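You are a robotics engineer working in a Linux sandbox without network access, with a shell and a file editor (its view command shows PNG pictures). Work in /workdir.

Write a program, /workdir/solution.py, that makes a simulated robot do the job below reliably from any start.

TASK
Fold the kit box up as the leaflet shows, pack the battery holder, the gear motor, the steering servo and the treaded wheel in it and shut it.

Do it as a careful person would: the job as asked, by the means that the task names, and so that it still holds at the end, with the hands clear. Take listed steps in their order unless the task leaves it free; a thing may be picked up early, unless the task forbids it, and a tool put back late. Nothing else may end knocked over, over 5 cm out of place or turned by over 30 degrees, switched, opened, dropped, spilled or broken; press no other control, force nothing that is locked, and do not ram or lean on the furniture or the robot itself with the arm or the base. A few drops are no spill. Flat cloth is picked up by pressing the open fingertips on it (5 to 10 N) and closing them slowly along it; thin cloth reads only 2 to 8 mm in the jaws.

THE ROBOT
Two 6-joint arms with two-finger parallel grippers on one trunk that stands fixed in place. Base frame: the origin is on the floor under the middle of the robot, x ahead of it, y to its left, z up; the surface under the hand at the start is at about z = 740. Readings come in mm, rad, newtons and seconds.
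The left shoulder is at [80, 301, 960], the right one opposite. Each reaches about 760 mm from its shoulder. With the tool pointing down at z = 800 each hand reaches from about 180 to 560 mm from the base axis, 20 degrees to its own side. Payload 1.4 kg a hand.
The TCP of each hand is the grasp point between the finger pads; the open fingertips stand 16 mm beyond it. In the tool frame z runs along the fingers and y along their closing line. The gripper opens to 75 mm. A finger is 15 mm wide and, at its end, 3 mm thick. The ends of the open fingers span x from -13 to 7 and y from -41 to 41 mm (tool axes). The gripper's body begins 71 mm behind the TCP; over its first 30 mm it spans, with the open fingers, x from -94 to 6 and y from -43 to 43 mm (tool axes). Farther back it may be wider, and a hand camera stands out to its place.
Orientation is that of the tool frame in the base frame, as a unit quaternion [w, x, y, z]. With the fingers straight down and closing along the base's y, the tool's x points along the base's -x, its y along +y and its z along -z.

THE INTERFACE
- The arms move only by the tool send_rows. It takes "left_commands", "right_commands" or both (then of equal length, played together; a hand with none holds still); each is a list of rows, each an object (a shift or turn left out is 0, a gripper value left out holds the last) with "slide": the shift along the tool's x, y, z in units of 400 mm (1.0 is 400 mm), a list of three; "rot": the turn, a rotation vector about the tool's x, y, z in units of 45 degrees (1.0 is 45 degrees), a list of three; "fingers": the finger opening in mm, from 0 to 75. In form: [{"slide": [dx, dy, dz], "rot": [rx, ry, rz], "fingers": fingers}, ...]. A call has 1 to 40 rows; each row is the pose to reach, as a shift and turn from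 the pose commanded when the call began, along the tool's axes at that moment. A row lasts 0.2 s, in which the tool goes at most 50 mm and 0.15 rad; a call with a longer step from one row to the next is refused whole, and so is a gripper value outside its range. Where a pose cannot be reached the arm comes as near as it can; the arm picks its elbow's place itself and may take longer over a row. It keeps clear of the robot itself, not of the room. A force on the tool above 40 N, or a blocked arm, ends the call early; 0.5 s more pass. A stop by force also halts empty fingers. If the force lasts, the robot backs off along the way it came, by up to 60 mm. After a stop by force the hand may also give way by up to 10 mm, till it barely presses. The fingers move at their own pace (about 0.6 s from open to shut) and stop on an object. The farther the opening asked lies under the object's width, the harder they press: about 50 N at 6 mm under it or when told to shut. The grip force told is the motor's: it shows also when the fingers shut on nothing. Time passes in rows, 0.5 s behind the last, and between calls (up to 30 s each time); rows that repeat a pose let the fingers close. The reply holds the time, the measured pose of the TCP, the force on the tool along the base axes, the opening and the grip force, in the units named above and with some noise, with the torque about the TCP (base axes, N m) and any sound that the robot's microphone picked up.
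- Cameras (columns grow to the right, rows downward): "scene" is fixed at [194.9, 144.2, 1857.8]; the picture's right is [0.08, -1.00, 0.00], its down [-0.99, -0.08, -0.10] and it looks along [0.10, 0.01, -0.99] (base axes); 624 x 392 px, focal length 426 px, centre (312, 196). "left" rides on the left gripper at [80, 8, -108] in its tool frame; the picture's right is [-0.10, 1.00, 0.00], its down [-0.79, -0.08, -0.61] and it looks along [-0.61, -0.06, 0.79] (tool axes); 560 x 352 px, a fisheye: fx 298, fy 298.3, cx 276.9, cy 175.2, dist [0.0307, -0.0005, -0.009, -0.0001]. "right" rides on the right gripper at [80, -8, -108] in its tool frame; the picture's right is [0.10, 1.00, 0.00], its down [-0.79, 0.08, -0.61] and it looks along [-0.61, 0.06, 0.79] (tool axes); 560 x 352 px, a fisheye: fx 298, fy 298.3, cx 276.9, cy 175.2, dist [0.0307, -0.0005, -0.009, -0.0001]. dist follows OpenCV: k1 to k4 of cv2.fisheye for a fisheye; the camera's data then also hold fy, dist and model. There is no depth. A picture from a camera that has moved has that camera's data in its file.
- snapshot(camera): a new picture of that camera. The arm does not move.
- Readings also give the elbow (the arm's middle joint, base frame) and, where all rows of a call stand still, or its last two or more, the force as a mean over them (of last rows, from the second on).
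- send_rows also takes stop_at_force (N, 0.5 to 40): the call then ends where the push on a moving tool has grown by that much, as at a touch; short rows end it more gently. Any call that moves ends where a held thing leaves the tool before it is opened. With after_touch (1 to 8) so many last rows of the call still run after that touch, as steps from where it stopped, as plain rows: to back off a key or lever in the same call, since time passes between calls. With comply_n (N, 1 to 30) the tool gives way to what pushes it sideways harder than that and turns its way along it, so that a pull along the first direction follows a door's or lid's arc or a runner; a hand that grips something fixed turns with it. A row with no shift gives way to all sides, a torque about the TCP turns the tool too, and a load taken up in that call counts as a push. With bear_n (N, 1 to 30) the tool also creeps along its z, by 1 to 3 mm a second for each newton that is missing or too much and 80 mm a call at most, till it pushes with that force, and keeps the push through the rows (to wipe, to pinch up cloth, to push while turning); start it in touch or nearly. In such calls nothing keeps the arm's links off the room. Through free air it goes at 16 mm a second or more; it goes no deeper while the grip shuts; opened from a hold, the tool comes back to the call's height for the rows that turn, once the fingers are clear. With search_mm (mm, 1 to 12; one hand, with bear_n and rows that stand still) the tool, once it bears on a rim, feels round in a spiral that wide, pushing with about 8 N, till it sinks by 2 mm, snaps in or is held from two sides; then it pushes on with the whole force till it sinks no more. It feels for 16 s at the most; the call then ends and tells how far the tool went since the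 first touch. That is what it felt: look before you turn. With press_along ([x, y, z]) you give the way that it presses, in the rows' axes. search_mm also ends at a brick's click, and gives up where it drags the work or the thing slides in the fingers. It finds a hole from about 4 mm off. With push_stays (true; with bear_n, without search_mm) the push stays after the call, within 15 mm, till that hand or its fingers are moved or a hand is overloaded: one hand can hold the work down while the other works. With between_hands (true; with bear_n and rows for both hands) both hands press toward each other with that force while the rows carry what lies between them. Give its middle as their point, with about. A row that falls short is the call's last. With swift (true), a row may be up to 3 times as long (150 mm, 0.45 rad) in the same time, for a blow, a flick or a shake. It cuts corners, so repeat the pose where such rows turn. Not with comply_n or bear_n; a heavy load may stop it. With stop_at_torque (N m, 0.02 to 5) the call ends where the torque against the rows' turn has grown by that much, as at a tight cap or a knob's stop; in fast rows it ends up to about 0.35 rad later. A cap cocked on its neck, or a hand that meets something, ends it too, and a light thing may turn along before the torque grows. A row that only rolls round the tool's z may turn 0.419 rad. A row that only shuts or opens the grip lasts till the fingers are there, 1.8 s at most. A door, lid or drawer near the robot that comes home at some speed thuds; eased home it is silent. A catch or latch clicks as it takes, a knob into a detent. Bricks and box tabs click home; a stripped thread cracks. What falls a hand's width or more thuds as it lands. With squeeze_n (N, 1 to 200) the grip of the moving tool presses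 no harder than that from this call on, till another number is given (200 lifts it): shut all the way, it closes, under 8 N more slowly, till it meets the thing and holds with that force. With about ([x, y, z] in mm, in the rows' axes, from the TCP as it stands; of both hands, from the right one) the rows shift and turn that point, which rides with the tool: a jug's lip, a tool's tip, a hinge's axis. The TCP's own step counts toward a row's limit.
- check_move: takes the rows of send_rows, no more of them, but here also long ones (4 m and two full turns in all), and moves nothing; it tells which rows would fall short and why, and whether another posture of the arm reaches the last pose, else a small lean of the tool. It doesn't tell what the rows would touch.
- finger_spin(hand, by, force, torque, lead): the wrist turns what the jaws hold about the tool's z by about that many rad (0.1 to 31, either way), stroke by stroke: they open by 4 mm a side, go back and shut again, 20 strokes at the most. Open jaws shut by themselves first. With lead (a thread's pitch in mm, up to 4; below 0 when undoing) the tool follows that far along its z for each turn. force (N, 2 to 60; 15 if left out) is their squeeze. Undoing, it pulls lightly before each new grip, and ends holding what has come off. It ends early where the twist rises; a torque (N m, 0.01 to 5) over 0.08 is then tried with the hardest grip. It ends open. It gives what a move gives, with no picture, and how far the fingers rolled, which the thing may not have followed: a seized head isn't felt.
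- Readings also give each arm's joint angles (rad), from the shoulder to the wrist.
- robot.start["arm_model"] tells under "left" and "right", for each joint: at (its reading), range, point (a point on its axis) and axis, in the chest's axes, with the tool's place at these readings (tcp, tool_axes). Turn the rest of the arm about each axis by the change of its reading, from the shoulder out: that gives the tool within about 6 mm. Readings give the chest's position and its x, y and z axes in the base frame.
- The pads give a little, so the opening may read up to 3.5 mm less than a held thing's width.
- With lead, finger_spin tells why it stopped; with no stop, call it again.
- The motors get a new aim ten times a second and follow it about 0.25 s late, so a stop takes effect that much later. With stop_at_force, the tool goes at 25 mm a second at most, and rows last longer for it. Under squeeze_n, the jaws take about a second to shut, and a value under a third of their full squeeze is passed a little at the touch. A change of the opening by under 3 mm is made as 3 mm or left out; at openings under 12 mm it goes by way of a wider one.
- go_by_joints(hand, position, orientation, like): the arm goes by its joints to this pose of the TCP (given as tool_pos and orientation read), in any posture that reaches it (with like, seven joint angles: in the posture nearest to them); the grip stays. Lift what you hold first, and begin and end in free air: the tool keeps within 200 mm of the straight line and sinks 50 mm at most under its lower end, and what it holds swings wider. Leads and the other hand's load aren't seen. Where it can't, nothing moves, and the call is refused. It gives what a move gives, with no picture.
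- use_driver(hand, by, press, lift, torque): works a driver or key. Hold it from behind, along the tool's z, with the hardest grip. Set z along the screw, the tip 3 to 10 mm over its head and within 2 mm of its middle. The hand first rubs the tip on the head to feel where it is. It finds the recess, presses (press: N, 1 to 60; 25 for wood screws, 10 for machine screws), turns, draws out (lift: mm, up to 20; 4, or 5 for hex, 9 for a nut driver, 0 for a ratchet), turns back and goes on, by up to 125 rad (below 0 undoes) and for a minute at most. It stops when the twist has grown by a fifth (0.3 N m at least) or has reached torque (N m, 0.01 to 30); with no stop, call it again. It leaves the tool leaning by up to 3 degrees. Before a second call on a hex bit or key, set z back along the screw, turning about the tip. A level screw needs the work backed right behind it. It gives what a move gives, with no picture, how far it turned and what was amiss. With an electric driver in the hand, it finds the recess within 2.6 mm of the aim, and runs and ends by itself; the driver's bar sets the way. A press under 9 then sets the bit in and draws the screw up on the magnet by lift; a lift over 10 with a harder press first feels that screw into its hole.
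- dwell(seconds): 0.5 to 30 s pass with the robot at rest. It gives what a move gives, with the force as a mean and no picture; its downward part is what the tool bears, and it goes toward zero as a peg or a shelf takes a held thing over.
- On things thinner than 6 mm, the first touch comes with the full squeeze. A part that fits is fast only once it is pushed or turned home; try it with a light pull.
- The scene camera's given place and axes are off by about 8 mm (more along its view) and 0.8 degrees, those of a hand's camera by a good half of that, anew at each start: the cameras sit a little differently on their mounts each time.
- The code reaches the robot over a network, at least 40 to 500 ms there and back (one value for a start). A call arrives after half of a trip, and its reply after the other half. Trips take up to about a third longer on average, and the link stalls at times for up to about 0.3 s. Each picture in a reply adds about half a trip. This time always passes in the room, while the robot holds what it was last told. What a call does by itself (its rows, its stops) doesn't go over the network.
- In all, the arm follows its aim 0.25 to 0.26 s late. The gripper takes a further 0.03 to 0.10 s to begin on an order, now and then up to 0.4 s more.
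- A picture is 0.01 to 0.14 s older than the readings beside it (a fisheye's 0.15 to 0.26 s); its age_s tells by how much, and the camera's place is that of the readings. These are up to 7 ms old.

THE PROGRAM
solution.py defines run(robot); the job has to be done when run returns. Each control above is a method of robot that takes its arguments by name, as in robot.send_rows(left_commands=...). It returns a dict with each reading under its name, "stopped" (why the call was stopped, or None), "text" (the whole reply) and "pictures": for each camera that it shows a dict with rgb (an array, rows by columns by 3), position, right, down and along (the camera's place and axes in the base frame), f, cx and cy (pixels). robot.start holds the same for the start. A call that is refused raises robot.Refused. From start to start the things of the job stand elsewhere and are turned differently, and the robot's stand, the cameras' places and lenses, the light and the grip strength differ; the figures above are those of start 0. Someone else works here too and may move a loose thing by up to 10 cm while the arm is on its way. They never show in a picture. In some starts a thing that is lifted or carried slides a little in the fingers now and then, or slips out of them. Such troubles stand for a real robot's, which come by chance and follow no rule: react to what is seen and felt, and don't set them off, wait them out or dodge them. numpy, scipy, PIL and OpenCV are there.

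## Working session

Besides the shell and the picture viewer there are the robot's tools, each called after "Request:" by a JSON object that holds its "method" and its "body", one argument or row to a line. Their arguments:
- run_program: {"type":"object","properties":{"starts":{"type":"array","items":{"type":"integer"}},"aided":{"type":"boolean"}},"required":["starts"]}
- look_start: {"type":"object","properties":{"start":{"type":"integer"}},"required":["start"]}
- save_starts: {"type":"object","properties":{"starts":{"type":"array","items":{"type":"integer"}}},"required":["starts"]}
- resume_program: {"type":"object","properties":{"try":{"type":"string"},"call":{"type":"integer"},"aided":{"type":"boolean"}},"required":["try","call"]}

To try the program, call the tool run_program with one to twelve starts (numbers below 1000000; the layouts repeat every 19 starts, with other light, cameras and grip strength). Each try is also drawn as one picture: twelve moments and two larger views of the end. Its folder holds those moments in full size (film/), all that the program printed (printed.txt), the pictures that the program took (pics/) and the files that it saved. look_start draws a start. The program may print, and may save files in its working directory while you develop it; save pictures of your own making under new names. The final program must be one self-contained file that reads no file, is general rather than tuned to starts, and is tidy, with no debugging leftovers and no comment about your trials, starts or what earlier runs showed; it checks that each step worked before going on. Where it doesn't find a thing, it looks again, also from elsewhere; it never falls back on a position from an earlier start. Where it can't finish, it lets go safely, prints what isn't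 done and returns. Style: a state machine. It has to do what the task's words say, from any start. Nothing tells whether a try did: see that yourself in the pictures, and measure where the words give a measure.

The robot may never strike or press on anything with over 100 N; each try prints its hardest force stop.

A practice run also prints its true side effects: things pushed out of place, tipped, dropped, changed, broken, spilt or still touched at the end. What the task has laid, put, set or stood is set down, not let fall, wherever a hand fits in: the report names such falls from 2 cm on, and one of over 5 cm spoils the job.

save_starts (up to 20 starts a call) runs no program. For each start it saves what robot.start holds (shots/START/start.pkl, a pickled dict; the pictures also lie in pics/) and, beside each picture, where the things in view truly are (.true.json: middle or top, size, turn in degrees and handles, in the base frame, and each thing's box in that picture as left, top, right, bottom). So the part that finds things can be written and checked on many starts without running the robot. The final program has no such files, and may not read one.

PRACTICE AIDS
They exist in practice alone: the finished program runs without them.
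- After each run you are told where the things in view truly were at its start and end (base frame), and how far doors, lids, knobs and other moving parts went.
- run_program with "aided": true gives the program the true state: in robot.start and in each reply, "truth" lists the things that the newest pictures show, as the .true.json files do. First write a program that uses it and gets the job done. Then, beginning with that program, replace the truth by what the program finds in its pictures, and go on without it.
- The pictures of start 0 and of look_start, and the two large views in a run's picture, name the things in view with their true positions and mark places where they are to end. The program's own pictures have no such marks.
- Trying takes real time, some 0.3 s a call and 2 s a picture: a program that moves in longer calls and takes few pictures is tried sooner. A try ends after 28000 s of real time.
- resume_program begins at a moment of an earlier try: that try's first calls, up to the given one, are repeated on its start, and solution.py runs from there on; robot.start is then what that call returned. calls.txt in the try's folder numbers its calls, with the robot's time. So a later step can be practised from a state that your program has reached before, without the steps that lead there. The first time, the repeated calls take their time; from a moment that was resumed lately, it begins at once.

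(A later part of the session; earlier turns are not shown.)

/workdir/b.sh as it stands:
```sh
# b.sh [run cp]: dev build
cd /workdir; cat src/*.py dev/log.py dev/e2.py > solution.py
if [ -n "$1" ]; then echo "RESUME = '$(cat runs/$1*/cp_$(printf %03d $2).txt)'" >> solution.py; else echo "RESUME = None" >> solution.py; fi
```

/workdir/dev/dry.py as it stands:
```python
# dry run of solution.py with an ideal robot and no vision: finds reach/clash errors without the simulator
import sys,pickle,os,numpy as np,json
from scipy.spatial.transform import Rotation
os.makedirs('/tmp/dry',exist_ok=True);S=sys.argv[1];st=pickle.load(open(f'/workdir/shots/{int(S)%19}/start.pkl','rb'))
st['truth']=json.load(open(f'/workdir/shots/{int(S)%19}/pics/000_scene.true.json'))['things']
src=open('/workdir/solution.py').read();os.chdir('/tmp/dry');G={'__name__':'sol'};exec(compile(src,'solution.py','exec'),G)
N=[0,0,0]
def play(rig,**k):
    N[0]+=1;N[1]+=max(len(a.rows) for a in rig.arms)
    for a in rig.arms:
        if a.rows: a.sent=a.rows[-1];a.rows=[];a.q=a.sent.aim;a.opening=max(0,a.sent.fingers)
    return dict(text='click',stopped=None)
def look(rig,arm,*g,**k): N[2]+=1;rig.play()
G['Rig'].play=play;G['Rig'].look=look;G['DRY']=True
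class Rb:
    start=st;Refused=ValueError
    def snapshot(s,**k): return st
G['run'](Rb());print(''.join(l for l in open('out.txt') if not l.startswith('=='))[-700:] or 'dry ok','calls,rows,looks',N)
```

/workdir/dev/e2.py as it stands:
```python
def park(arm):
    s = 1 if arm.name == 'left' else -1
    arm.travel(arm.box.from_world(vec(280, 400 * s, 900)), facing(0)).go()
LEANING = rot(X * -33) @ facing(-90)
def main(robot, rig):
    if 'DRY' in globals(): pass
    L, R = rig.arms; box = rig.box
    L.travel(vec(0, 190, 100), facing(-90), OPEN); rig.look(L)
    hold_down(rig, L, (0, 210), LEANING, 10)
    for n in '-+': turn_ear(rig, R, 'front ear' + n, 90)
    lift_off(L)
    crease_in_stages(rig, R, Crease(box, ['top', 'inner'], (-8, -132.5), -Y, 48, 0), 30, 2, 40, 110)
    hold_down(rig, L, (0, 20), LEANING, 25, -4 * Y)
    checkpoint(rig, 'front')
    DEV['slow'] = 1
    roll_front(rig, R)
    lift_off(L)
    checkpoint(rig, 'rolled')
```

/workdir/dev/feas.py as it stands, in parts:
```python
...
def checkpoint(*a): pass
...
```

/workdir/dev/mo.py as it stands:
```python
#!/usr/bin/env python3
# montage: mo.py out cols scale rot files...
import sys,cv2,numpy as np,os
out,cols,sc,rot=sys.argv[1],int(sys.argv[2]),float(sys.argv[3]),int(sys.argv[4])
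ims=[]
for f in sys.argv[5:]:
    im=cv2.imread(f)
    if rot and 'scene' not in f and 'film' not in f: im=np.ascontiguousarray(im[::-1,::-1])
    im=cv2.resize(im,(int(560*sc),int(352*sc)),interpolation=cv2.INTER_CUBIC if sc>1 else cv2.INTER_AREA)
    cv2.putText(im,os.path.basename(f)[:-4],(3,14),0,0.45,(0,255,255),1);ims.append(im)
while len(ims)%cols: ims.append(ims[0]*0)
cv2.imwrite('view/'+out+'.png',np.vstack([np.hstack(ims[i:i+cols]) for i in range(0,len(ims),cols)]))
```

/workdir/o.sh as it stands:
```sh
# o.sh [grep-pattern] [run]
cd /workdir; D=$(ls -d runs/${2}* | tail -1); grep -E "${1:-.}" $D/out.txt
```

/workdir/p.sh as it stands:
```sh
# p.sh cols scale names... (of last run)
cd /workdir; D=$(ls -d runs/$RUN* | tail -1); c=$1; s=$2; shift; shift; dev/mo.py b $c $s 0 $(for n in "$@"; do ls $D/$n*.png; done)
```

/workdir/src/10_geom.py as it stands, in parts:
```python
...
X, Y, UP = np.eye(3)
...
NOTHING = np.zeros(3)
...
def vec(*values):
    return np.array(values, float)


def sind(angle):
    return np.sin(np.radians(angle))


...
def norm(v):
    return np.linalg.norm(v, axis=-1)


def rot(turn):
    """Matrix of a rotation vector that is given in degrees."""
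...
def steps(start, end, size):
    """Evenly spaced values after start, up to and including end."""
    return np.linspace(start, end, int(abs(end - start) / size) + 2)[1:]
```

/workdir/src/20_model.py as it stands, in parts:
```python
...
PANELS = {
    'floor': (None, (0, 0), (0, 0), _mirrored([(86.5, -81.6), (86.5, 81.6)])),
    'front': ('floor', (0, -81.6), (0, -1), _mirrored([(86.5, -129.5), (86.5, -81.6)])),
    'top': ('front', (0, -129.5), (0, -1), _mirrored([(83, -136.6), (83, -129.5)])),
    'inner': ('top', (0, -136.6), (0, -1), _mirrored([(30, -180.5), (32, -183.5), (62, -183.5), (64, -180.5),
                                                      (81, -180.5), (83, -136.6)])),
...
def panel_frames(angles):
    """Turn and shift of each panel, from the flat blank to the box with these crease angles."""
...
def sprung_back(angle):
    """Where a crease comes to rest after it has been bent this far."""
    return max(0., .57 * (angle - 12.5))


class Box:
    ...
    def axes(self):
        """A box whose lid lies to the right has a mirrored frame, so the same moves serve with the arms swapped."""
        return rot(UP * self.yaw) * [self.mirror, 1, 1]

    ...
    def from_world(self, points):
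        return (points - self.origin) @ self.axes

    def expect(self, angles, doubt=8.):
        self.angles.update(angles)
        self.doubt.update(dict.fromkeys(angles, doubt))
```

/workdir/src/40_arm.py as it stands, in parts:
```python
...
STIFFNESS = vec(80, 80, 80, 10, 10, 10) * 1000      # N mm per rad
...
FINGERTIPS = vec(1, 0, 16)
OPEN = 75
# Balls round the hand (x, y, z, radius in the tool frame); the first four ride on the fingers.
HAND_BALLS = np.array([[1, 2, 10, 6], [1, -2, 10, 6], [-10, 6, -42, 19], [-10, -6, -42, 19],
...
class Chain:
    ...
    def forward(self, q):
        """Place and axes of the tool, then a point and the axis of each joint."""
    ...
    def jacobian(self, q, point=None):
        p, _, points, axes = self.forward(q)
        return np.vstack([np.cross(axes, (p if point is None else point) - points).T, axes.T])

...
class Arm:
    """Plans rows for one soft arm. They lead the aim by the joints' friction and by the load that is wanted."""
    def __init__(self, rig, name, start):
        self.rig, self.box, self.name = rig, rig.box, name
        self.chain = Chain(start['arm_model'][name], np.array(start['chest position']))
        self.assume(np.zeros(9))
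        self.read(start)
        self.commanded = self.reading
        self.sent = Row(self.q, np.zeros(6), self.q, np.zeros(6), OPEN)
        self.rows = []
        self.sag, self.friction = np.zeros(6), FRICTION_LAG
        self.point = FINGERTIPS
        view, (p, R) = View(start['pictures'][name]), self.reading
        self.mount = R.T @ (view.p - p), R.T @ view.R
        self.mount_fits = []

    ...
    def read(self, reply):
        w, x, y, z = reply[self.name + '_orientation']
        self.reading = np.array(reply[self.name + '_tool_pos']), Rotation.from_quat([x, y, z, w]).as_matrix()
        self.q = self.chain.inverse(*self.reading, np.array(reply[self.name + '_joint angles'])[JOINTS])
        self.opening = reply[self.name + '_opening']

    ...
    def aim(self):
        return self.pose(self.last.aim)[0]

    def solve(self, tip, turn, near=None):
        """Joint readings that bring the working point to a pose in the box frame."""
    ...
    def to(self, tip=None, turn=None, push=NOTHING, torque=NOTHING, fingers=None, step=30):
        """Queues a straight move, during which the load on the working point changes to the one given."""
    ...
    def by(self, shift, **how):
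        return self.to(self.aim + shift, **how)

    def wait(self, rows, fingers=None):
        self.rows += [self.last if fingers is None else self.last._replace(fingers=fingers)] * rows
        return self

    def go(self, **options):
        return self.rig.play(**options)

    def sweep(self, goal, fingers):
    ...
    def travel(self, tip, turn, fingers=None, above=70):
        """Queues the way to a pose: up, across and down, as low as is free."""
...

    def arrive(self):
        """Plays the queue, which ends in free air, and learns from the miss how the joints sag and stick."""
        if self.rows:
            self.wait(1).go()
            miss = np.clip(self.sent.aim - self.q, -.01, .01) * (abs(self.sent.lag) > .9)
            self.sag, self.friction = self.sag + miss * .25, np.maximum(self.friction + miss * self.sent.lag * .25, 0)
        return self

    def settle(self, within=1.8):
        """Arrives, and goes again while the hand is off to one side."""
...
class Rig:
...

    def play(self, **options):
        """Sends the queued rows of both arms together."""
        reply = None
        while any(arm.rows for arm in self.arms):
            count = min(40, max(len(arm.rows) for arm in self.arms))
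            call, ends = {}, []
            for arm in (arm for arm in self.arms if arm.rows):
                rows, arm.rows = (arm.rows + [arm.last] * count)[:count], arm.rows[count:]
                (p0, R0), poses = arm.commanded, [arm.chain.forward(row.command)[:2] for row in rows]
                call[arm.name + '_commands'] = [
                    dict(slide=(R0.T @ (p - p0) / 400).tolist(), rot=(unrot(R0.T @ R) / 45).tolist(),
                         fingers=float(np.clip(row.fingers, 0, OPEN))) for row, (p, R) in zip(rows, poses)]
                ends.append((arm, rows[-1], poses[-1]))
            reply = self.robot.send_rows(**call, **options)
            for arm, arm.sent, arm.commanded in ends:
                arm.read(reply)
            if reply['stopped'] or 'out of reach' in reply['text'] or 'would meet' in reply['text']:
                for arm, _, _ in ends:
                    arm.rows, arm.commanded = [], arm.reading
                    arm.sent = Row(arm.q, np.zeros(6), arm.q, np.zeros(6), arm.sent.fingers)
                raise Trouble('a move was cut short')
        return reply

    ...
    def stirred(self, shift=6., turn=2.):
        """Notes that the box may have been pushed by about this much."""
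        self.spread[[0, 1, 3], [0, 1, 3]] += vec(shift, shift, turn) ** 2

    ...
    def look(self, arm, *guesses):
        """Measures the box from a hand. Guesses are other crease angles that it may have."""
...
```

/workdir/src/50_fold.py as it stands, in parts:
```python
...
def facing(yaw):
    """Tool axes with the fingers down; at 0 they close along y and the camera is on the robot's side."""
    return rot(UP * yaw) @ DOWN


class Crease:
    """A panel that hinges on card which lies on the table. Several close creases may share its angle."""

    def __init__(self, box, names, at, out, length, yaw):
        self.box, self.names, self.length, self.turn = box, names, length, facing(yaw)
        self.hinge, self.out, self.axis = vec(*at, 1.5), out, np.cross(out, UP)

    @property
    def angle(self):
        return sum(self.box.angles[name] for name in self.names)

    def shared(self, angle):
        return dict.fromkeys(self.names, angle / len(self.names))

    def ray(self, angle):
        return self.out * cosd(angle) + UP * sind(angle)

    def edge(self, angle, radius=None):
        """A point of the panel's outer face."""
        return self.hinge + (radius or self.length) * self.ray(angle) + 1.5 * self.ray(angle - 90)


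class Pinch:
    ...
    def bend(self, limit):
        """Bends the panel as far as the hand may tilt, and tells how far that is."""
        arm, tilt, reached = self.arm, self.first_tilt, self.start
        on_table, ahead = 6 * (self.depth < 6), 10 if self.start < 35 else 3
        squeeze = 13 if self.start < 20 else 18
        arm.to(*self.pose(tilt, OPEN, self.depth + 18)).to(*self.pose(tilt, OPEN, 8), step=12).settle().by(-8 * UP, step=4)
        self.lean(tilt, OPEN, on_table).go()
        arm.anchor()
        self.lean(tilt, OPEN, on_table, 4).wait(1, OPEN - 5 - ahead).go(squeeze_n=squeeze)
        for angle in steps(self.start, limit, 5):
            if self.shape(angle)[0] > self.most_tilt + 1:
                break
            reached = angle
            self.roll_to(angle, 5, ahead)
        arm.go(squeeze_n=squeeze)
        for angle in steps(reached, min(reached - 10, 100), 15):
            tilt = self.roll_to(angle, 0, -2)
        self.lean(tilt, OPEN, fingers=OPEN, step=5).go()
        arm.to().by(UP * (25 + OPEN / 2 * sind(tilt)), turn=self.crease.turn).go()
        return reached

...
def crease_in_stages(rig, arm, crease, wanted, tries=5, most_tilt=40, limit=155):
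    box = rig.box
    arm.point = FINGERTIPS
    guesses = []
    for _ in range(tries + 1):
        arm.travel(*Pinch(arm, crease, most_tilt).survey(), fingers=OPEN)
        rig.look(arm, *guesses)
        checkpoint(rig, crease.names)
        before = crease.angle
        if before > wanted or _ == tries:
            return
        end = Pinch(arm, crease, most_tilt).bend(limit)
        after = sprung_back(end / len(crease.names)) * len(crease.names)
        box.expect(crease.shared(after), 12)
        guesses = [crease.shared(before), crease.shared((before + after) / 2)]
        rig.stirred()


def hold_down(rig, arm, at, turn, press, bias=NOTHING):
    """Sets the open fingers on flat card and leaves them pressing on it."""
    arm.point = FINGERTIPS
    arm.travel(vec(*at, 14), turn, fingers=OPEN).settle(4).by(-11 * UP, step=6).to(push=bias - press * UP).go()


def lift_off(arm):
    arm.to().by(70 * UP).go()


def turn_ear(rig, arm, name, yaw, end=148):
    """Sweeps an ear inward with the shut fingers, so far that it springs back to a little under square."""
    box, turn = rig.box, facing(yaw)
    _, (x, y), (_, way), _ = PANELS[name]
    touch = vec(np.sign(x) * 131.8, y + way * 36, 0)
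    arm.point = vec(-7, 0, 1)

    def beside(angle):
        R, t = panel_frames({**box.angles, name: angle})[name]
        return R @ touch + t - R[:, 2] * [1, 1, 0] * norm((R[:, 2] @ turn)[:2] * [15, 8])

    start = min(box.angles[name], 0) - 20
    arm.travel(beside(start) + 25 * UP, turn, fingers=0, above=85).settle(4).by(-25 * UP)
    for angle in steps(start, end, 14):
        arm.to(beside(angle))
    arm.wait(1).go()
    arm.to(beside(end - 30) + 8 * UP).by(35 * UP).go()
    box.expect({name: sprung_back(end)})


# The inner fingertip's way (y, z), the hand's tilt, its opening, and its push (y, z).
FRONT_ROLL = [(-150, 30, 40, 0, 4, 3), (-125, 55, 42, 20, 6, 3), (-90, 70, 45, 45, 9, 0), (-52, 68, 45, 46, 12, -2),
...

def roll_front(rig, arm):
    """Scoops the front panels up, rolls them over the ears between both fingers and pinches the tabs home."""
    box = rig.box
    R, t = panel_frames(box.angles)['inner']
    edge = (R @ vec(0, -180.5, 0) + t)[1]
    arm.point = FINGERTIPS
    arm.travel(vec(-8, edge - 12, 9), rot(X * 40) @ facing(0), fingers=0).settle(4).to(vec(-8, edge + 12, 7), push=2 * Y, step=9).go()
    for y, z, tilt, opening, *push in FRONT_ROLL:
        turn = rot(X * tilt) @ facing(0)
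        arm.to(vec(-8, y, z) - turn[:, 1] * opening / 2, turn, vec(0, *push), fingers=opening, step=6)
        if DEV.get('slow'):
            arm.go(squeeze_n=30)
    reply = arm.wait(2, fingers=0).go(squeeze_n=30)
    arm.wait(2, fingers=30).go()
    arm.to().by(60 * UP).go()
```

Request:
{"method": "resume_program", "body": {
  "try": "034_start3",
  "call": 61,
  "aided": true
}}

```text
start 3: the program ran to its end; ended at 172 s after 15 calls; force stops 0; side effects: none; picture: runs/035_start3/film.png
truly, at the start (base frame, mm): kit box middle [357.0, -132.0, 741.0], turned -9.0 degrees; battery holder middle [438.0, -417.0, 749.0], turned 53.0 degrees; kit box inside top [357.0, -130.0, 743.0], turned -9.0 degrees; gear motor middle [441.0, 262.0, 749.0], turned -70.0 degrees; steering servo middle [284.0, 199.0, 749.0], turned -140.0 degrees; treaded wheel middle [612.0, -343.0, 749.0], turned 178.0 degrees; kit box left lid wing middle [291.0, 91.0, 741.0], turned to 0.0 degrees (shut 90.0, open 0.0); kit box left back ear middle [265.0, -11.0, 741.0], turned to 0.0 degrees (shut 90.0, open 0.0); kit box lid middle [390.0, 72.0, 741.0], turned to 0.0 degrees (shut 90.0, open 0.0); kit box back wall middle [374.0, -27.0, 741.0], turned to -0.0 degrees (shut 90.0, open 0.0); kit box lid flap middle [405.0, 167.0, 741.0], turned to 0.0 degrees (shut 90.0, open 0.0); kit box left side middle [248.0, -114.0, 741.0], turned to 0.0 degrees (shut 90.0, open 0.0); kit box right lid wing middle [489.0, 59.0, 741.0], turned to 0.0 degrees (shut 90.0, open 0.0); kit box right back ear middle [483.0, -45.0, 741.0], turned to 0.0 degrees (shut 90.0, open 0.0); kit box right side middle [466.0, -149.0, 741.0], turned to 0.0 degrees (shut 90.0, open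 0.0); kit box left front ear middle [231.0, -220.0, 741.0], turned to -0.0 degrees (shut 90.0, open 0.0)
truly, at the end (base frame, mm): kit box middle [490.0, -110.0, 742.0], turned 18.0 degrees; battery holder middle [438.0, -417.0, 749.0], turned 53.0 degrees; gear motor middle [441.0, 262.0, 749.0], turned -70.0 degrees; steering servo middle [284.0, 199.0, 749.0], turned -140.0 degrees; treaded wheel middle [612.0, -343.0, 749.0], turned 178.0 degrees; kit box lid middle [428.0, 87.0, 741.0], turned to 0.0 degrees (shut 90.0, open 0.0); kit box left front ear middle [428.0, -241.0, 763.0], turned to -13.2 degrees (shut 90.0, open 0.0); kit box left lid wing middle [331.0, 59.0, 742.0], turned to 0.1 degrees (shut 90.0, open 0.0); kit box lid flap middle [399.0, 178.0, 742.0], turned to 0.2 degrees (shut 90.0, open 0.0); kit box back wall middle [458.0, -9.0, 742.0], turned to -0.0 degrees (shut 90.0, open 0.0); kit box right lid wing middle [523.0, 120.0, 742.0], turned to 0.7 degrees (shut 90.0, open 0.0); kit box left back ear middle [370.0, -38.0, 765.0], turned to -0.7 degrees (shut 90.0, open 0.0); kit box right back ear middle [550.0, 19.0, 764.0], turned to -11.6 degrees (shut 90.0, open 0.0); kit box left side middle [402.0, -138.0, 765.0], turned to 75.2 degrees (shut 90.0, open 0.0); kit box wall top middle [530.0, -237.0, 742.0], turned to 0.0 degrees (shut 90.0, open 0.0); kit box inner wall middle [538.0, -262.0, 741.0], turned to 0.1 degrees (shut 90.0, open 0.0)
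truly, parts that move: kit box left lid wing turns from 90 (shut) to 0 (open) degrees: 0 at the start, 0 to 0.1 on the way, 0.1 at the end; kit box left back ear turns from 90 (shut) to 0 (open) degrees: 0 at the start, -12.2 to 0.4 on the way, -0.7 at the end; kit box lid turns from 90 (shut) to 0 (open) degrees: 0 at the start, 0 to 9.4 on the way, 0 at the end; kit box back wall turns from 90 (shut) to 0 (open) degrees: -0 at the start, -0 to 2.5 on the way, -0 at the end; kit box lid flap turns from 90 (shut) to 0 (open) degrees: 0 at the start, 0 to 0.2 on the way, 0.2 at the end; kit box left side turns from 90 (shut) to 0 (open) degrees: 0 at the start, 0 to 142.7 on the way, 75.2 at the end; kit box right lid wing turns from 90 (shut) to 0 (open) degrees: 0 at the start, 0 to 0.7 on the way, 0.7 at the end; kit box right back ear turns from 90 (shut) to 0 (open) degrees: 0 at the start, -11.6 to 0 on the way, -11.6 at the end
```

```bash
cd /workdir && sh o.sh '^[^#]|roll_front'
```

```text
L63 l main 68/0.91/14548 d0,6,-1 r4,1,-0 boxerr3,-7,-0
*67 r turn_ear -68,-54,50 e-20,-35,3 r-8,4,-1 F2,7,-4 o2/27 box=379,-127,742,-8,0 s-=95
*68 r turn_ear -58,-75,96 e-11,-13,-3 r-4,2,-0 F1,2,2 o2/28 back=2 box=393,-131,763,-5,10 lid=8 s-=93
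*69 r turn_ear 115,-108,69 e-18,10,-2 r2,4,1 F4,-2,-1 o2/28 box=510,-117,750,22,4 fe-=-27 lid=2 s-=99
*72 r turn_ear 64,-54,49 e16,-41,12 r-7,-3,-2 F-1,10,-2 o3/16 box=507,-118,747,22,3 fe-=-31 s-=91
*73 r turn_ear 54,-75,94 e15,-18,-0 r-3,-3,-1 F-2,2,3 o3/19 box=506,-116,766,22,12 lid=9 s-=81
*74 l lift_off 0,210,73 e3,1,1 r0,-1,-0 F0,0,0 o75 box=492,-110,763,17,8 fe-=-25 lid=4 s-=86
*75 r crease_in_stages -8,-161,26 e6,-8,-0 r-1,-1,-1 F0,0,-1 o75 back=-0 box=490,-110,742,18,0 fe-=-13 lid=0 s-=75
L76 r crease_in_stages 35/0.17/23986 d0,0,0 r0,0,0 boxerr-107,-31,-24 fe- 77~8(-13) fe+ 77~8(-11)
Traceback (most recent call last):
<run_path>.Trouble: the box does not look as it should
```

```bash
cd /workdir && python3 - <<'E'
s=open('src/40_arm.py').read()
s=s.replace("OPEN = 75\n","OPEN, FULL_SQUEEZE = 75, 200\n")
s=s.replace("        self.point = FINGERTIPS\n","        self.point, self.squeeze = FINGERTIPS, FULL_SQUEEZE\n")
s=s.replace("""    def go(self, **options):
        return self.rig.play(**options)
""","""    def go(self, squeeze=None):
        self.squeeze = squeeze or self.squeeze
        return self.rig.play()
""")
s=s.replace("def play(self, **options):","def play(self):")
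s=s.replace("self.robot.send_rows(**call, **options)","self.robot.send_rows(**call, squeeze_n=min(arm.squeeze for arm, _, _ in ends))")
open('src/40_arm.py','w').write(s)
s=open('src/50_fold.py').read()
s=s.replace("go(squeeze_n=","go(")
s=s.replace("turn=self.crease.turn).go()","turn=self.crease.turn).go(FULL_SQUEEZE)").replace("arm.to().by(60 * UP).go()","arm.to().by(60 * UP).go(FULL_SQUEEZE)")
open('src/50_fold.py','w').write(s)
s=open('dev/e2.py').read()
s=s.replace("    if 'DRY' in globals(): pass\n","    for a in rig.arms: a.squeeze = 200\n")
open('dev/e2.py','w').write(s)
E
sh b.sh 034 61; python3 dev/dry.py 3
```

```text
dry ok calls,rows,looks [40, 289, 4]
```

Request:
{"method": "resume_program", "body": {
  "try": "034_start3",
  "call": 61,
  "aided": true
}}

```text
start 3: the program ran to its end; ended at 239 s after 45 calls; force stops 0; side effects: none; picture: runs/036_start3/film.png
truly, at the start (base frame, mm): kit box middle [357.0, -132.0, 741.0], turned -9.0 degrees; battery holder middle [438.0, -417.0, 749.0], turned 53.0 degrees; kit box inside top [357.0, -130.0, 743.0], turned -9.0 degrees; gear motor middle [441.0, 262.0, 749.0], turned -70.0 degrees; steering servo middle [284.0, 199.0, 749.0], turned -140.0 degrees; treaded wheel middle [612.0, -343.0, 749.0], turned 178.0 degrees; kit box left lid wing middle [291.0, 91.0, 741.0], turned to 0.0 degrees (shut 90.0, open 0.0); kit box left back ear middle [265.0, -11.0, 741.0], turned to 0.0 degrees (shut 90.0, open 0.0); kit box lid middle [390.0, 72.0, 741.0], turned to 0.0 degrees (shut 90.0, open 0.0); kit box back wall middle [374.0, -27.0, 741.0], turned to -0.0 degrees (shut 90.0, open 0.0); kit box lid flap middle [405.0, 167.0, 741.0], turned to 0.0 degrees (shut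 90.0, open 0.0); kit box left side middle [248.0, -114.0, 741.0], turned to 0.0 degrees (shut 90.0, open 0.0); kit box right lid wing middle [489.0, 59.0, 741.0], turned to 0.0 degrees (shut 90.0, open 0.0); kit box right back ear middle [483.0, -45.0, 741.0], turned to 0.0 degrees (shut 90.0, open 0.0); kit box right side middle [466.0, -149.0, 741.0], turned to 0.0 degrees (shut 90.0, open 0.0); kit box left front ear middle [231.0, -220.0, 741.0], turned to -0.0 degrees (shut 90.0, open 0.0)
truly, at the end (base frame, mm): kit box middle [382.0, -136.0, 742.0], turned -7.0 degrees; battery holder middle [438.0, -417.0, 749.0], turned 53.0 degrees; kit box inside top [382.0, -134.0, 743.0], turned -7.0 degrees; gear motor middle [441.0, 262.0, 749.0], turned -70.0 degrees; steering servo middle [284.0, 199.0, 749.0], turned -140.0 degrees; treaded wheel middle [612.0, -343.0, 749.0], turned 178.0 degrees; kit box inner wall middle [370.0, -243.0, 801.0], turned to 70.5 degrees (shut 90.0, open 0.0); kit box wall top middle [368.0, -253.0, 779.0], turned to 4.7 degrees (shut 90.0, open 0.0); kit box front wall middle [371.0, -234.0, 759.0], turned to 45.8 degrees (shut 90.0, open 0.0); kit box left front ear middle [296.0, -208.0, 778.0], turned to 84.6 degrees (shut 90.0, open 0.0); kit box right front ear middle [443.0, -222.0, 776.0], turned to 89.5 degrees (shut 90.0, open 0.0); kit box back wall middle [394.0, -31.0, 742.0], turned to 0.0 degrees (shut 90.0, open 0.0); kit box right side middle [478.0, -147.0, 763.0], turned to 64.8 degrees (shut 90.0, open 0.0); kit box left side middle [282.0, -125.0, 761.0], turned to 54.4 degrees (shut 90.0, open 0.0); kit box right back ear middle [494.0, -44.0, 761.0], turned to -9.2 degrees (shut 90.0, open 0.0); kit box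 left back ear middle [294.0, -20.0, 761.0], turned to 0.4 degrees (shut 90.0, open 0.0)
truly, parts that move: kit box left lid wing turns from 90 (shut) to 0 (open) degrees: 0 at the start, 0 to 0 on the way, 0 at the end; kit box left back ear turns from 90 (shut) to 0 (open) degrees: 0 at the start, 0 to 0.4 on the way, 0.4 at the end; kit box lid turns from 90 (shut) to 0 (open) degrees: 0 at the start, 0 to 0 on the way, 0 at the end; kit box back wall turns from 90 (shut) to 0 (open) degrees: -0 at the start, -0 to -0 on the way, 0 at the end; kit box lid flap turns from 90 (shut) to 0 (open) degrees: 0 at the start, 0 to 0 on the way, 0 at the end; kit box left side turns from 90 (shut) to 0 (open) degrees: 0 at the start, 0 to 92.3 on the way, 54.4 at the end; kit box right lid wing turns from 90 (shut) to 0 (open) degrees: 0 at the start, 0 to 0.1 on the way, 0.1 at the end; kit box right back ear turns from 90 (shut) to 0 (open) degrees: 0 at the start, -11.6 to 0 on the way, -9.2 at the end
```

```bash
cd /workdir && sh o.sh '^[^#]|roll_front'
```

```text
L63 l main 67/0.89/14720 d0,6,-1 r4,1,-0 boxerr3,-7,-1
*68 r turn_ear -68,-54,50 e-7,-31,5 r-7,1,-1 F0,5,-4 o0/40 fe-=55 s-=92
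*69 r turn_ear -58,-75,96 e1,-1,0 r-1,0,-0 F0,-1,1 o0/40 fe-=25 s-=76
*71 r turn_ear 64,-54,49 e-9,-13,5 r-3,2,-1 F4,3,-4 o0/40 fe+=104 s+=92
*72 r turn_ear 54,-75,94 e1,-3,-1 r-1,0,0 F-1,0,0 o0/39 fe+=52 s+=82
L75 r crease_in_stages 164/0.90/1509 d1,1,1 r0,0,0 boxerr1,-9,-1 fe- 77~7(25) fe+ 77~8(52)
== CP 75 ['top', 'inner']
*78 r bend -8,-148,1 e0,3,-0 r0,0,0 F2,2,-26 o68/9 box=381,-136,742,-6,0
*79 r bend -8,-135,22 e-1,2,-4 r0,0,-1 F0,4,-25 o57/9 inner=50 top=9
*80 r bend -8,-143,22 e1,-2,-1 r-1,0,1 F0,-1,-25 o74 inner=21 top=2
L83 r crease_in_stages 184/0.92/1422 d0,-1,-3 r0,0,-0 boxerr1,-7,-1 fe- 76~7(25) fe+ 77~8(51) top 7~6(2) inner 16~7(21)
== CP 83 ['top', 'inner']
*87 r bend -8,-128,20 e-1,10,-7 r2,0,-1 F3,6,-28 o41 fe-=40 inner=89 s-=63 top=14
*88 r bend -8,-139,23 e0,3,-1 r0,0,0 F0,-1,-26 o74 fe-=25 inner=43 top=3
L91 r crease_in_stages 181/0.80/1875 d-1,-1,-3 r0,1,-0 boxerr-1,-8,-1 s- 67~2(63) fe- 75~7(25) fe+ 77~8(51) top 15~6(3) inner 32~6(43)
== CP 91 ['top', 'inner']
== CP 93 front
#94 r roll_front -8,-180,9 e0,-1,1 r0,0,0 F0,0,-1 o0/38 
*95 r roll_front -8,-156,7 e-2,3,3 r1,1,-0 F-2,2,2 o0/38 inner=44
*96 r roll_front -8,-150,30 e-4,10,7 r3,1,-1 F-2,3,2 o0/38 front=12 inner=57 top=7
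*97 r roll_front -8,-132,48 e1,12,14 r4,1,-1 F-2,3,1 o20 fe+=55 fe-=50 front=27 inner=71 s+=72 s-=46 top=9
*98 r roll_front -8,-106,54 e2,3,9 r2,0,-1 F-1,10,-3 o46/2 fe-=45 front=30 inner=67 s+=68 s-=37
*99 r roll_front -8,-68,52 e2,25,27 r8,0,0 F-1,4,-4 o46 fe+=116 fe-=118 front=98 inner=54 s-=31 top=8
*100 r roll_front -8,-64,41 e3,35,22 r9,0,0 F-1,3,-8 o42 fe+=154 fe-=139 front=108 inner=65 s+=66 s-=37 top=13
*101 r roll_front -8,-67,27 e5,34,27 r10,0,-1 F5,5,-21 o30 be+=-9 fe+=148 front=105 inner=67 s+=62 s-=40 top=10
*102 r roll_front -8,-77,16 e6,38,25 r10,0,-1 F2,-2,-11 o10 fe+=166 fe-=162 front=109 inner=92 s-=50 top=18
*103 r roll_front -8,-77,16 e8,35,5 r8,-1,-1 F0,-2,-3 o0/33 fe+=158 fe-=155 front=93 inner=121 s-=53 top=14
*104 r roll_front -8,-77,16 e10,28,4 r6,-1,-1 F0,0,-3 o30 fe+=102 fe-=101 front=43 inner=127 top=9
*105 r roll_front -8,-77,76 e-1,4,1 r1,0,-0 F1,-1,1 o30 fe+=90 fe-=85 front=46 inner=70 s+=65 s-=54 top=5
== CP 106 rolled
```

```bash
cd /workdir
python3 - <<'E'
s=open('src/40_arm.py').read()
s=s.replace('''    def arrive(self):''','''    def make_up(self, gain=1.):
        """Plays the queue and gives the extra push that would take the hand the rest of the way to its aim."""
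        self.go()
        p, R = self.chain.forward(self.q)[:2]
        J = self.box.axes.T @ self.chain.jacobian(self.q, p + R @ self.point)[:3]
        return gain * np.linalg.solve(J / STIFFNESS @ J.T + 2 * np.eye(3), self.aim - self.tip)

    def arrive(self):''')
open('src/40_arm.py','w').write(s)
s=open('src/50_fold.py').read()
s=s.replace(" Several close creases may share its angle.","").replace("box, names, at","box, name, at").replace("self.box, self.names, self.length, self.turn = box, names,","self.box, self.name, self.length, self.turn = box, name,")
s=s.replace('''        return sum(self.box.angles[name] for name in self.names)

    def shared(self, angle):
        return dict.fromkeys(self.names, angle / len(self.names))
''','''        return self.box.angles[self.name]
''')
s=s.replace("crease.names)\n        before","crease.name)\n        before")
s=s.replace('''        after = sprung_back(end / len(crease.names)) * len(crease.names)
        box.expect(crease.shared(after), 12)
        guesses = [crease.shared(before), crease.shared((before + after) / 2)]
''','''        after = sprung_back(end)
        box.expect({crease.name: after}, 12)
        guesses = [{crease.name: before}, {crease.name: (before + after) / 2}]
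''')
s=s.replace('''        return R @ touch + t - R[:, 2] * [1, 1, 0] * norm((R[:, 2] @ turn)[:2] * [15, 8])

    start = min(box.angles[name], 0) - 20
    arm.travel(beside(start) + 25 * UP, turn, fingers=0, above=85).settle(4).by(-25 * UP)
    for angle in steps(start, end, 14):
        arm.to(beside(angle))
    arm.wait(1).go()
    arm.to(beside(end - 30) + 8 * UP).by(35 * UP).go()
''','''        inward = R[:, 2] * [1, 1, 0]
        return R @ touch + t - inward * norm((inward @ turn)[:2] * [15, 8]), turn, inward * max(angle, 0) / 100

    start = min(box.angles[name], 0) - 20
    arm.travel(beside(start)[0] + 25 * UP, turn, fingers=0, above=85).settle(4).by(-25 * UP)
    for angle in steps(start, end, 14):
        arm.to(*beside(angle))
    arm.wait(1).go()
    arm.to(beside(end - 40)[0] + 8 * UP).by(35 * UP).go()
''')
a=s.index("# The inner fingertip's way")
s=s[:a]+'''def roll_front(rig, arm):
    """Raises the front wall on one finger, rolls the inner wall over the ears with the other and pinches it home."""
    crease = Crease(rig.box, 'front', (-8, -81.6), -Y, 56, 0)
    arm.point = FINGERTIPS

    def hand(finger, tilt, opening, push=NOTHING):
        """Pose and load for a place and a push of the outer fingertip."""
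        lever = crease.ray(tilt) * -opening / 2
        return finger + lever, rot(crease.axis * tilt) @ crease.turn, push, np.cross(push, lever), opening

    def finger(angle):
        return crease.edge(angle) - crease.ray(max(angle, 52)) * 13

    start = crease.angle
    arm.travel(*hand(finger(start) - 12 * Y, -38, OPEN)[:2], fingers=OPEN, above=110).settle(3)
    extra = NOTHING
    for angle in steps(start, 88, 18):
        push = crease.ray(angle + 90) * (3 + angle / 11)
        extra = extra + arm.to(*hand(finger(angle), -38, OPEN, push + extra), step=6).make_up()
    for height, tilt, opening, down in ((44, -38, 40, 0), (43, -18, 34, 4), (38, 0, 30, 10), (22, 0, 22, 16), (16, 0, 12, 16)):
        push = vec(0, 11, -down)
        extra = extra + arm.to(*hand(vec(-8, -84, height), tilt, opening, push + extra), step=6).make_up()
    arm.wait(2, fingers=0).go()
    checkpoint(rig, 'pinched')


'''
open('src/50_fold.py','w').write(s)
E
cat > dev/e2.py <<'E'
def park(arm):
    s = 1 if arm.name == 'left' else -1
    arm.travel(arm.box.from_world(vec(280, 400 * s, 900)), facing(0)).go()
LEANING = rot(X * -33) @ facing(-90)
def main(robot, rig):
    for a in rig.arms: a.squeeze = 200
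    L, R = rig.arms; box = rig.box
    L.travel(vec(0, 190, 100), facing(-90), OPEN); rig.look(L)
    hold_down(rig, L, (0, 230), LEANING, 15)
    for n in '-+': turn_ear(rig, R, 'front ear' + n, -72, 155)
    lift_off(L)
    crease_in_stages(rig, R, Crease(box, 'inner', (-8, -136.6), -Y, 44, 0), 70, 3, 40, 165)
    box.angles['top'] = 8
    crease_in_stages(rig, R, Crease(box, 'front', (-8, -81.6), -Y, 56, 0), 15, 1, 40, 60)
    hold_down(rig, L, (0, 20), LEANING, 25, -4 * Y)
    checkpoint(rig, 'front')
    roll_front(rig, R)
E
sh b.sh 034 61; python3 dev/dry.py 3
```

```text
dry ok calls,rows,looks [53, 418, 7]
```

Request:
{"method": "resume_program", "body": {
  "try": "034_start3",
  "call": 61,
  "aided": true
}}

```text
start 3: the program ran to its end; ended at 235 s after 39 calls; force stops 0; side effects: none; picture: runs/037_start3/film.png
truly, at the start (base frame, mm): kit box middle [357.0, -132.0, 741.0], turned -9.0 degrees; battery holder middle [438.0, -417.0, 749.0], turned 53.0 degrees; kit box inside top [357.0, -130.0, 743.0], turned -9.0 degrees; gear motor middle [441.0, 262.0, 749.0], turned -70.0 degrees; steering servo middle [284.0, 199.0, 749.0], turned -140.0 degrees; treaded wheel middle [612.0, -343.0, 749.0], turned 178.0 degrees; kit box left lid wing middle [291.0, 91.0, 741.0], turned to 0.0 degrees (shut 90.0, open 0.0); kit box left back ear middle [265.0, -11.0, 741.0], turned to 0.0 degrees (shut 90.0, open 0.0); kit box lid middle [390.0, 72.0, 741.0], turned to 0.0 degrees (shut 90.0, open 0.0); kit box back wall middle [374.0, -27.0, 741.0], turned to -0.0 degrees (shut 90.0, open 0.0); kit box lid flap middle [405.0, 167.0, 741.0], turned to 0.0 degrees (shut 90.0, open 0.0); kit box left side middle [248.0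, -114.0, 741.0], turned to 0.0 degrees (shut 90.0, open 0.0); kit box right lid wing middle [489.0, 59.0, 741.0], turned to 0.0 degrees (shut 90.0, open 0.0); kit box right back ear middle [483.0, -45.0, 741.0], turned to 0.0 degrees (shut 90.0, open 0.0); kit box right side middle [466.0, -149.0, 741.0], turned to 0.0 degrees (shut 90.0, open 0.0); kit box left front ear middle [231.0, -220.0, 741.0], turned to -0.0 degrees (shut 90.0, open 0.0)
truly, at the end (base frame, mm): kit box middle [390.0, -141.0, 742.0], turned -4.0 degrees; battery holder middle [438.0, -417.0, 749.0], turned 53.0 degrees; kit box inside top [390.0, -139.0, 743.0], turned -4.0 degrees; gear motor middle [441.0, 262.0, 749.0], turned -70.0 degrees; steering servo middle [284.0, 199.0, 749.0], turned -140.0 degrees; treaded wheel middle [612.0, -343.0, 749.0], turned 178.0 degrees; kit box inner wall middle [380.0, -290.0, 762.0], turned to 56.5 degrees (shut 90.0, open 0.0); kit box wall top middle [381.0, -274.0, 742.0], turned to 1.4 degrees (shut 90.0, open 0.0); kit box lid middle [405.0, 65.0, 741.0], turned to 0.0 degrees (shut 90.0, open 0.0); kit box front wall middle [383.0, -247.0, 742.0], turned to -0.0 degrees (shut 90.0, open 0.0); kit box lid flap middle [412.0, 160.0, 742.0], turned to 0.0 degrees (shut 90.0, open 0.0); kit box left front ear middle [286.0, -241.0, 763.0], turned to 4.2 degrees (shut 90.0, open 0.0); kit box right lid wing middle [505.0, 60.0, 742.0], turned to 0.1 degrees (shut 90.0, open 0.0); kit box right front ear middle [477.0, -255.0, 765.0], turned to -9.4 degrees (shut 90.0, open 0.0); kit box left lid wing middle [305.0, 75.0, 742.0], turned to 0.0 degrees (shut 90.0, open 0.0); kit box back wall middle [398.0, -36.0, 742.0], turned to -0.0 degrees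 (shut 90.0, open 0.0)
truly, parts that move: kit box left lid wing turns from 90 (shut) to 0 (open) degrees: 0 at the start, 0 to 0 on the way, 0 at the end; kit box left back ear turns from 90 (shut) to 0 (open) degrees: 0 at the start, 0 to 0.4 on the way, 0.4 at the end; kit box lid turns from 90 (shut) to 0 (open) degrees: 0 at the start, 0 to 0.6 on the way, 0 at the end; kit box back wall turns from 90 (shut) to 0 (open) degrees: -0 at the start, -0.8 to -0 on the way, -0 at the end; kit box lid flap turns from 90 (shut) to 0 (open) degrees: 0 at the start, 0 to 0 on the way, 0 at the end; kit box left side turns from 90 (shut) to 0 (open) degrees: 0 at the start, 0 to 103.2 on the way, 58.5 at the end; kit box right lid wing turns from 90 (shut) to 0 (open) degrees: 0 at the start, 0 to 0.1 on the way, 0.1 at the end; kit box right back ear turns from 90 (shut) to 0 (open) degrees: 0 at the start, -11.6 to 0 on the way, -11.6 at the end
```

```bash
cd /workdir && sh o.sh '^[^#]|roll_front'
```

```text
L63 l main 67/0.89/14720 d0,6,-1 r4,1,-0 boxerr3,-7,-1
*68 r turn_ear -70,-51,49 e-15,-7,-2 r-1,3,1 F1,1,-1 o0/39 fe-=5 s-=103
*69 r turn_ear -58,-78,96 e1,3,-0 r0,0,0 F0,-1,0 o0/40 box=391,-138,742,-4,0 s-=75
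*71 r turn_ear 69,-50,49 e12,4,3 r1,-2,-0 F3,2,0 o0/40 fe+=-9
L75 r crease_in_stages 139/0.78/4432 d-16,5,2 r0,0,-2 boxerr0,-9,-0 fe- 81~8(5) fe+ 81~8(-9)
== CP 75 inner
*78 r bend -8,-148,1 e0,3,0 r1,0,0 F-1,2,-27 o68/9 box=391,-141,742,-4,0
*79 r bend -8,-134,22 e-1,2,-2 r0,0,-0 F1,3,-28 o57/8 inner=55 s-=59 top=6
*80 r bend -8,-143,23 e1,-2,-0 r-1,0,1 F0,-2,-26 o74 inner=24 top=1
L83 r crease_in_stages 170/0.72/7476 d7,3,-7 r0,0,0 boxerr-5,-11,-1 s- 71~2(59) fe- 81~8(5) fe+ 81~8(-9) inner 30~2(24)
== CP 83 inner
*88 r bend -8,-119,15 e-1,8,-7 r2,0,-1 F1,5,-28 o24 inner=110 top=10
*89 r bend -8,-136,24 e0,2,-2 r0,-1,0 F1,-1,-26 o74 inner=56 top=2
L92 r crease_in_stages 177/0.59/5642 d-3,5,-4 r-1,0,-0 boxerr-4,-27,-0 s- 68~2(58) fe- 81~8(4) fe+ 81~8(-9) inner 23~10(56)
== CP 92 inner
*96 r bend -8,-127,18 e-1,10,-6 r3,0,-0 F1,4,-28 o38 inner=87 top=5
*97 r bend -8,-139,23 e0,4,-1 r0,0,0 F0,0,-25 o74 inner=56 top=2
L100 r crease_in_stages 98/0.40/28431 d-2,5,-4 r-1,0,-0 boxerr-3,-27,-0 s- 67~2(58) fe- 82~8(4) fe+ 81~8(-9) inner 45~12(56)
Traceback (most recent call last):
<run_path>.Trouble: the box does not look as it should
```

```bash
cd /workdir && ls runs/037_start3/film | head -20; sed -n '74,84p' runs/037_start3/calls.txt; sh p.sh 2 1 look075 look083 look092 look100
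```

```text
00_143s.png
01_150s.png
02_160s.png
03_160s.png
04_169s.png
05_178s.png
06_189s.png
07_200s.png
08_213s.png
09_213s.png
10_227s.png
11_235s.png
74 175.3 s send_rows
75 175.4 s snapshot
76 178.1 s send_rows
77 179.9 s send_rows
78 185.7 s send_rows
79 189.3 s send_rows
80 190.9 s send_rows
81 193.7 s send_rows
82 196.1 s send_rows
83 196.2 s snapshot
84 199.1 s send_rows
```

View /workdir/view/b.png

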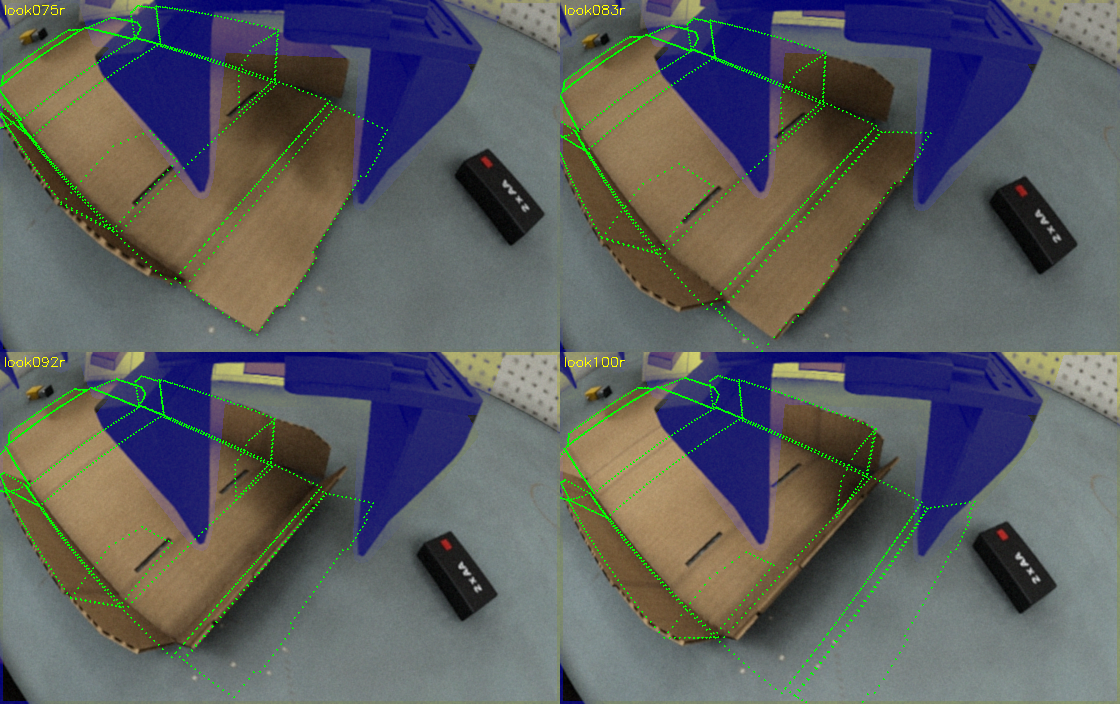

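```bash
cd /workdir
python3 - <<'E'
s=open('src/50_fold.py').read()
a=s.index("def turn_ear");b=s.index("def roll_front")
s=s[:a]+'''def turn_ear(rig, arm, name, yaw):
    """Sweeps an ear in with one finger, then pinches it flat to its side wall so that it springs back to square."""
    box, turn = rig.box, facing(yaw)
    side, (x, y), (_, way), _ = PANELS[name]
    touch = vec(np.sign(x) * 131.8, y + way * 38, 0)
    outward = turn[:, 1] * np.sign(turn[0, 1] * x)
    arm.point = vec(7, 0, -4)

    def hand(angle, extra=NOTHING):
        R, t = panel_frames({side: max(box.angles[side], min(angle * 3, 82)), name: angle})[name]
        opening = 38 * sind(max(angle, 90)) + np.interp(angle, [100, 140], [16, 6])
        tip = R @ touch + t + outward * (opening / 2 + np.interp(angle, [70, 110], [8, 0]))
        push = R[:, 2] * [angle < 90, 1, 0] * np.interp(angle, [-5, 10, 180], [0, 1, 6])
        return tip, turn, push + extra, NOTHING, opening

    start = min(box.angles[name], 0) - 25
    arm.travel(hand(start)[0] + 40 * UP, turn, fingers=OPEN, above=90)
    rig.look(arm)
    arm.to(hand(start)[0] + 28 * UP, fingers=hand(start)[4]).settle(3).by(-28 * UP)
    extra, angle = NOTHING, start
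    for end in (45, 105, 168):
        for angle in steps(angle, end, 10):
            arm.to(*hand(angle, extra * np.interp(angle, [105, 160], [1, 0])))
        extra = extra + arm.make_up(1.2) * [1, 1, 0]
    arm.wait(1, fingers=0).go(20)
    arm.to(*hand(90)[:2], fingers=60, step=6).by(40 * UP).go(FULL_SQUEEZE)
    box.expect({name: 90})
    rig.stirred(3, 1)


'''+s[b:]
s=s.replace("arm.to(*hand(90)[:2], fingers=60, step=6).by(40 * UP).go(FULL_SQUEEZE)","arm.wait(1, fingers=15).to(*hand(100)[:2], fingers=60, step=6).by(40 * UP).go()\n    arm.squeeze = FULL_SQUEEZE")
open('src/50_fold.py','w').write(s)
s=open('dev/e2.py').read()
s=s.replace("hold_down(rig, L, (0, 230), LEANING, 15)","box.expect({'front ear+': -10}); hold_down(rig, L, (0, 150), LEANING, 25)").replace("-72, 155)","-85)\n    checkpoint(rig, 'ears')\n    if TRUE['front ear+'][0] < 70 or TRUE['front ear-'][0] < 70: return")
open('dev/e2.py','w').write(s)
E
sh b.sh 034 61; python3 dev/dry.py 3
```

```text
Traceback (most recent call last):
sol.NoWay: the right arm would meet the robot

 calls,rows,looks [5, 56, 2]
```

```bash
cd /workdir && sed -i 's/opening = 38 \* sind(max(angle, 90)) + np.interp(angle, \[100, 140\], \[16, 6\])/opening = max(0, 38 * sind(angle) + np.interp(angle, [0, 100, 140], [0, 16, 6]))/' src/50_fold.py && sed -i 's/arm.travel(hand(start)\[0\] + 40 \* UP, turn, fingers=OPEN, above=90)/arm.travel(hand(30)[0] + 45 * UP, turn, fingers=OPEN, above=90)/' src/50_fold.py && sh b.sh 034 61; python3 dev/dry.py 3
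```

```text
dry ok calls,rows,looks [17, 134, 3]
```

Request:
{"method": "resume_program", "body": {
  "try": "034_start3",
  "call": 61,
  "aided": true
}}

```text
start 3: the program ran to its end; ended at 206 s after 28 calls; force stops 0; side effects: kit box right front ear is still touched; picture: runs/038_start3/film.png
truly, at the start (base frame, mm): kit box middle [357.0, -132.0, 741.0], turned -9.0 degrees; battery holder middle [438.0, -417.0, 749.0], turned 53.0 degrees; kit box inside top [357.0, -130.0, 743.0], turned -9.0 degrees; gear motor middle [441.0, 262.0, 749.0], turned -70.0 degrees; steering servo middle [284.0, 199.0, 749.0], turned -140.0 degrees; treaded wheel middle [612.0, -343.0, 749.0], turned 178.0 degrees; kit box left lid wing middle [291.0, 91.0, 741.0], turned to 0.0 degrees (shut 90.0, open 0.0); kit box left back ear middle [265.0, -11.0, 741.0], turned to 0.0 degrees (shut 90.0, open 0.0); kit box lid middle [390.0, 72.0, 741.0], turned to 0.0 degrees (shut 90.0, open 0.0); kit box back wall middle [374.0, -27.0, 741.0], turned to -0.0 degrees (shut 90.0, open 0.0); kit box lid flap middle [405.0, 167.0, 741.0], turned to 0.0 degrees (shut 90.0, open 0.0); kit box left side middle [248.0, -114.0, 741.0], turned to 0.0 degrees (shut 90.0, open 0.0); kit box right lid wing middle [489.0, 59.0, 741.0], turned to 0.0 degrees (shut 90.0, open 0.0); kit box right back ear middle [483.0, -45.0, 741.0], turned to 0.0 degrees (shut 90.0, open 0.0); kit box right side middle [466.0, -149.0, 741.0], turned to 0.0 degrees (shut 90.0, open 0.0); kit box left front ear middle [231.0, -220.0, 741.0], turned to -0.0 degrees (shut 90.0, open 0.0)
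truly, at the end (base frame, mm): kit box middle [395.0, -128.0, 741.0], turned -8.0 degrees; battery holder middle [438.0, -417.0, 749.0], turned 53.0 degrees; kit box inside top [396.0, -126.0, 743.0], turned -8.0 degrees; gear motor middle [441.0, 262.0, 749.0], turned -70.0 degrees; steering servo middle [284.0, 199.0, 749.0], turned -140.0 degrees; treaded wheel middle [612.0, -343.0, 749.0], turned 178.0 degrees; kit box wall top middle [376.0, -260.0, 742.0], turned to 0.2 degrees (shut 90.0, open 0.0); kit box inner wall middle [373.0, -286.0, 747.0], turned to 13.1 degrees (shut 90.0, open 0.0); kit box front wall middle [380.0, -233.0, 742.0], turned to 0.0 degrees (shut 90.0, open 0.0); kit box left front ear middle [319.0, -195.0, 773.0], turned to 91.8 degrees (shut 90.0, open 0.0); kit box back wall middle [411.0, -23.0, 741.0], turned to -0.0 degrees (shut 90.0, open 0.0); kit box lid middle [425.0, 76.0, 741.0], turned to 0.0 degrees (shut 90.0, open 0.0); kit box right back ear middle [503.0, -38.0, 765.0], turned to -11.6 degrees (shut 90.0, open 0.0); kit box left lid wing middle [326.0, 94.0, 742.0], turned to 0.1 degrees (shut 90.0, open 0.0); kit box right lid wing middle [525.0, 65.0, 742.0], turned to 0.1 degrees (shut 90.0, open 0.0); kit box left side middle [303.0, -115.0, 765.0], turned to 72.6 degrees (shut 90.0, open 0.0)
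truly, parts that move: kit box left lid wing turns from 90 (shut) to 0 (open) degrees: 0 at the start, 0 to 0.1 on the way, 0.1 at the end; kit box left back ear turns from 90 (shut) to 0 (open) degrees: 0 at the start, 0 to 0.4 on the way, 0.4 at the end; kit box lid turns from 90 (shut) to 0 (open) degrees: 0 at the start, 0 to 0.2 on the way, 0 at the end; kit box back wall turns from 90 (shut) to 0 (open) degrees: -0 at the start, -0.2 to 1.2 on the way, -0 at the end; kit box lid flap turns from 90 (shut) to 0 (open) degrees: 0 at the start, 0 to 0 on the way, 0 at the end; kit box left side turns from 90 (shut) to 0 (open) degrees: 0 at the start, 0 to 90.4 on the way, 72.6 at the end; kit box right lid wing turns from 90 (shut) to 0 (open) degrees: 0 at the start, 0 to 0.1 on the way, 0.1 at the end; kit box right back ear turns from 90 (shut) to 0 (open) degrees: 0 at the start, -11.6 to 0 on the way, -11.6 at the end
```

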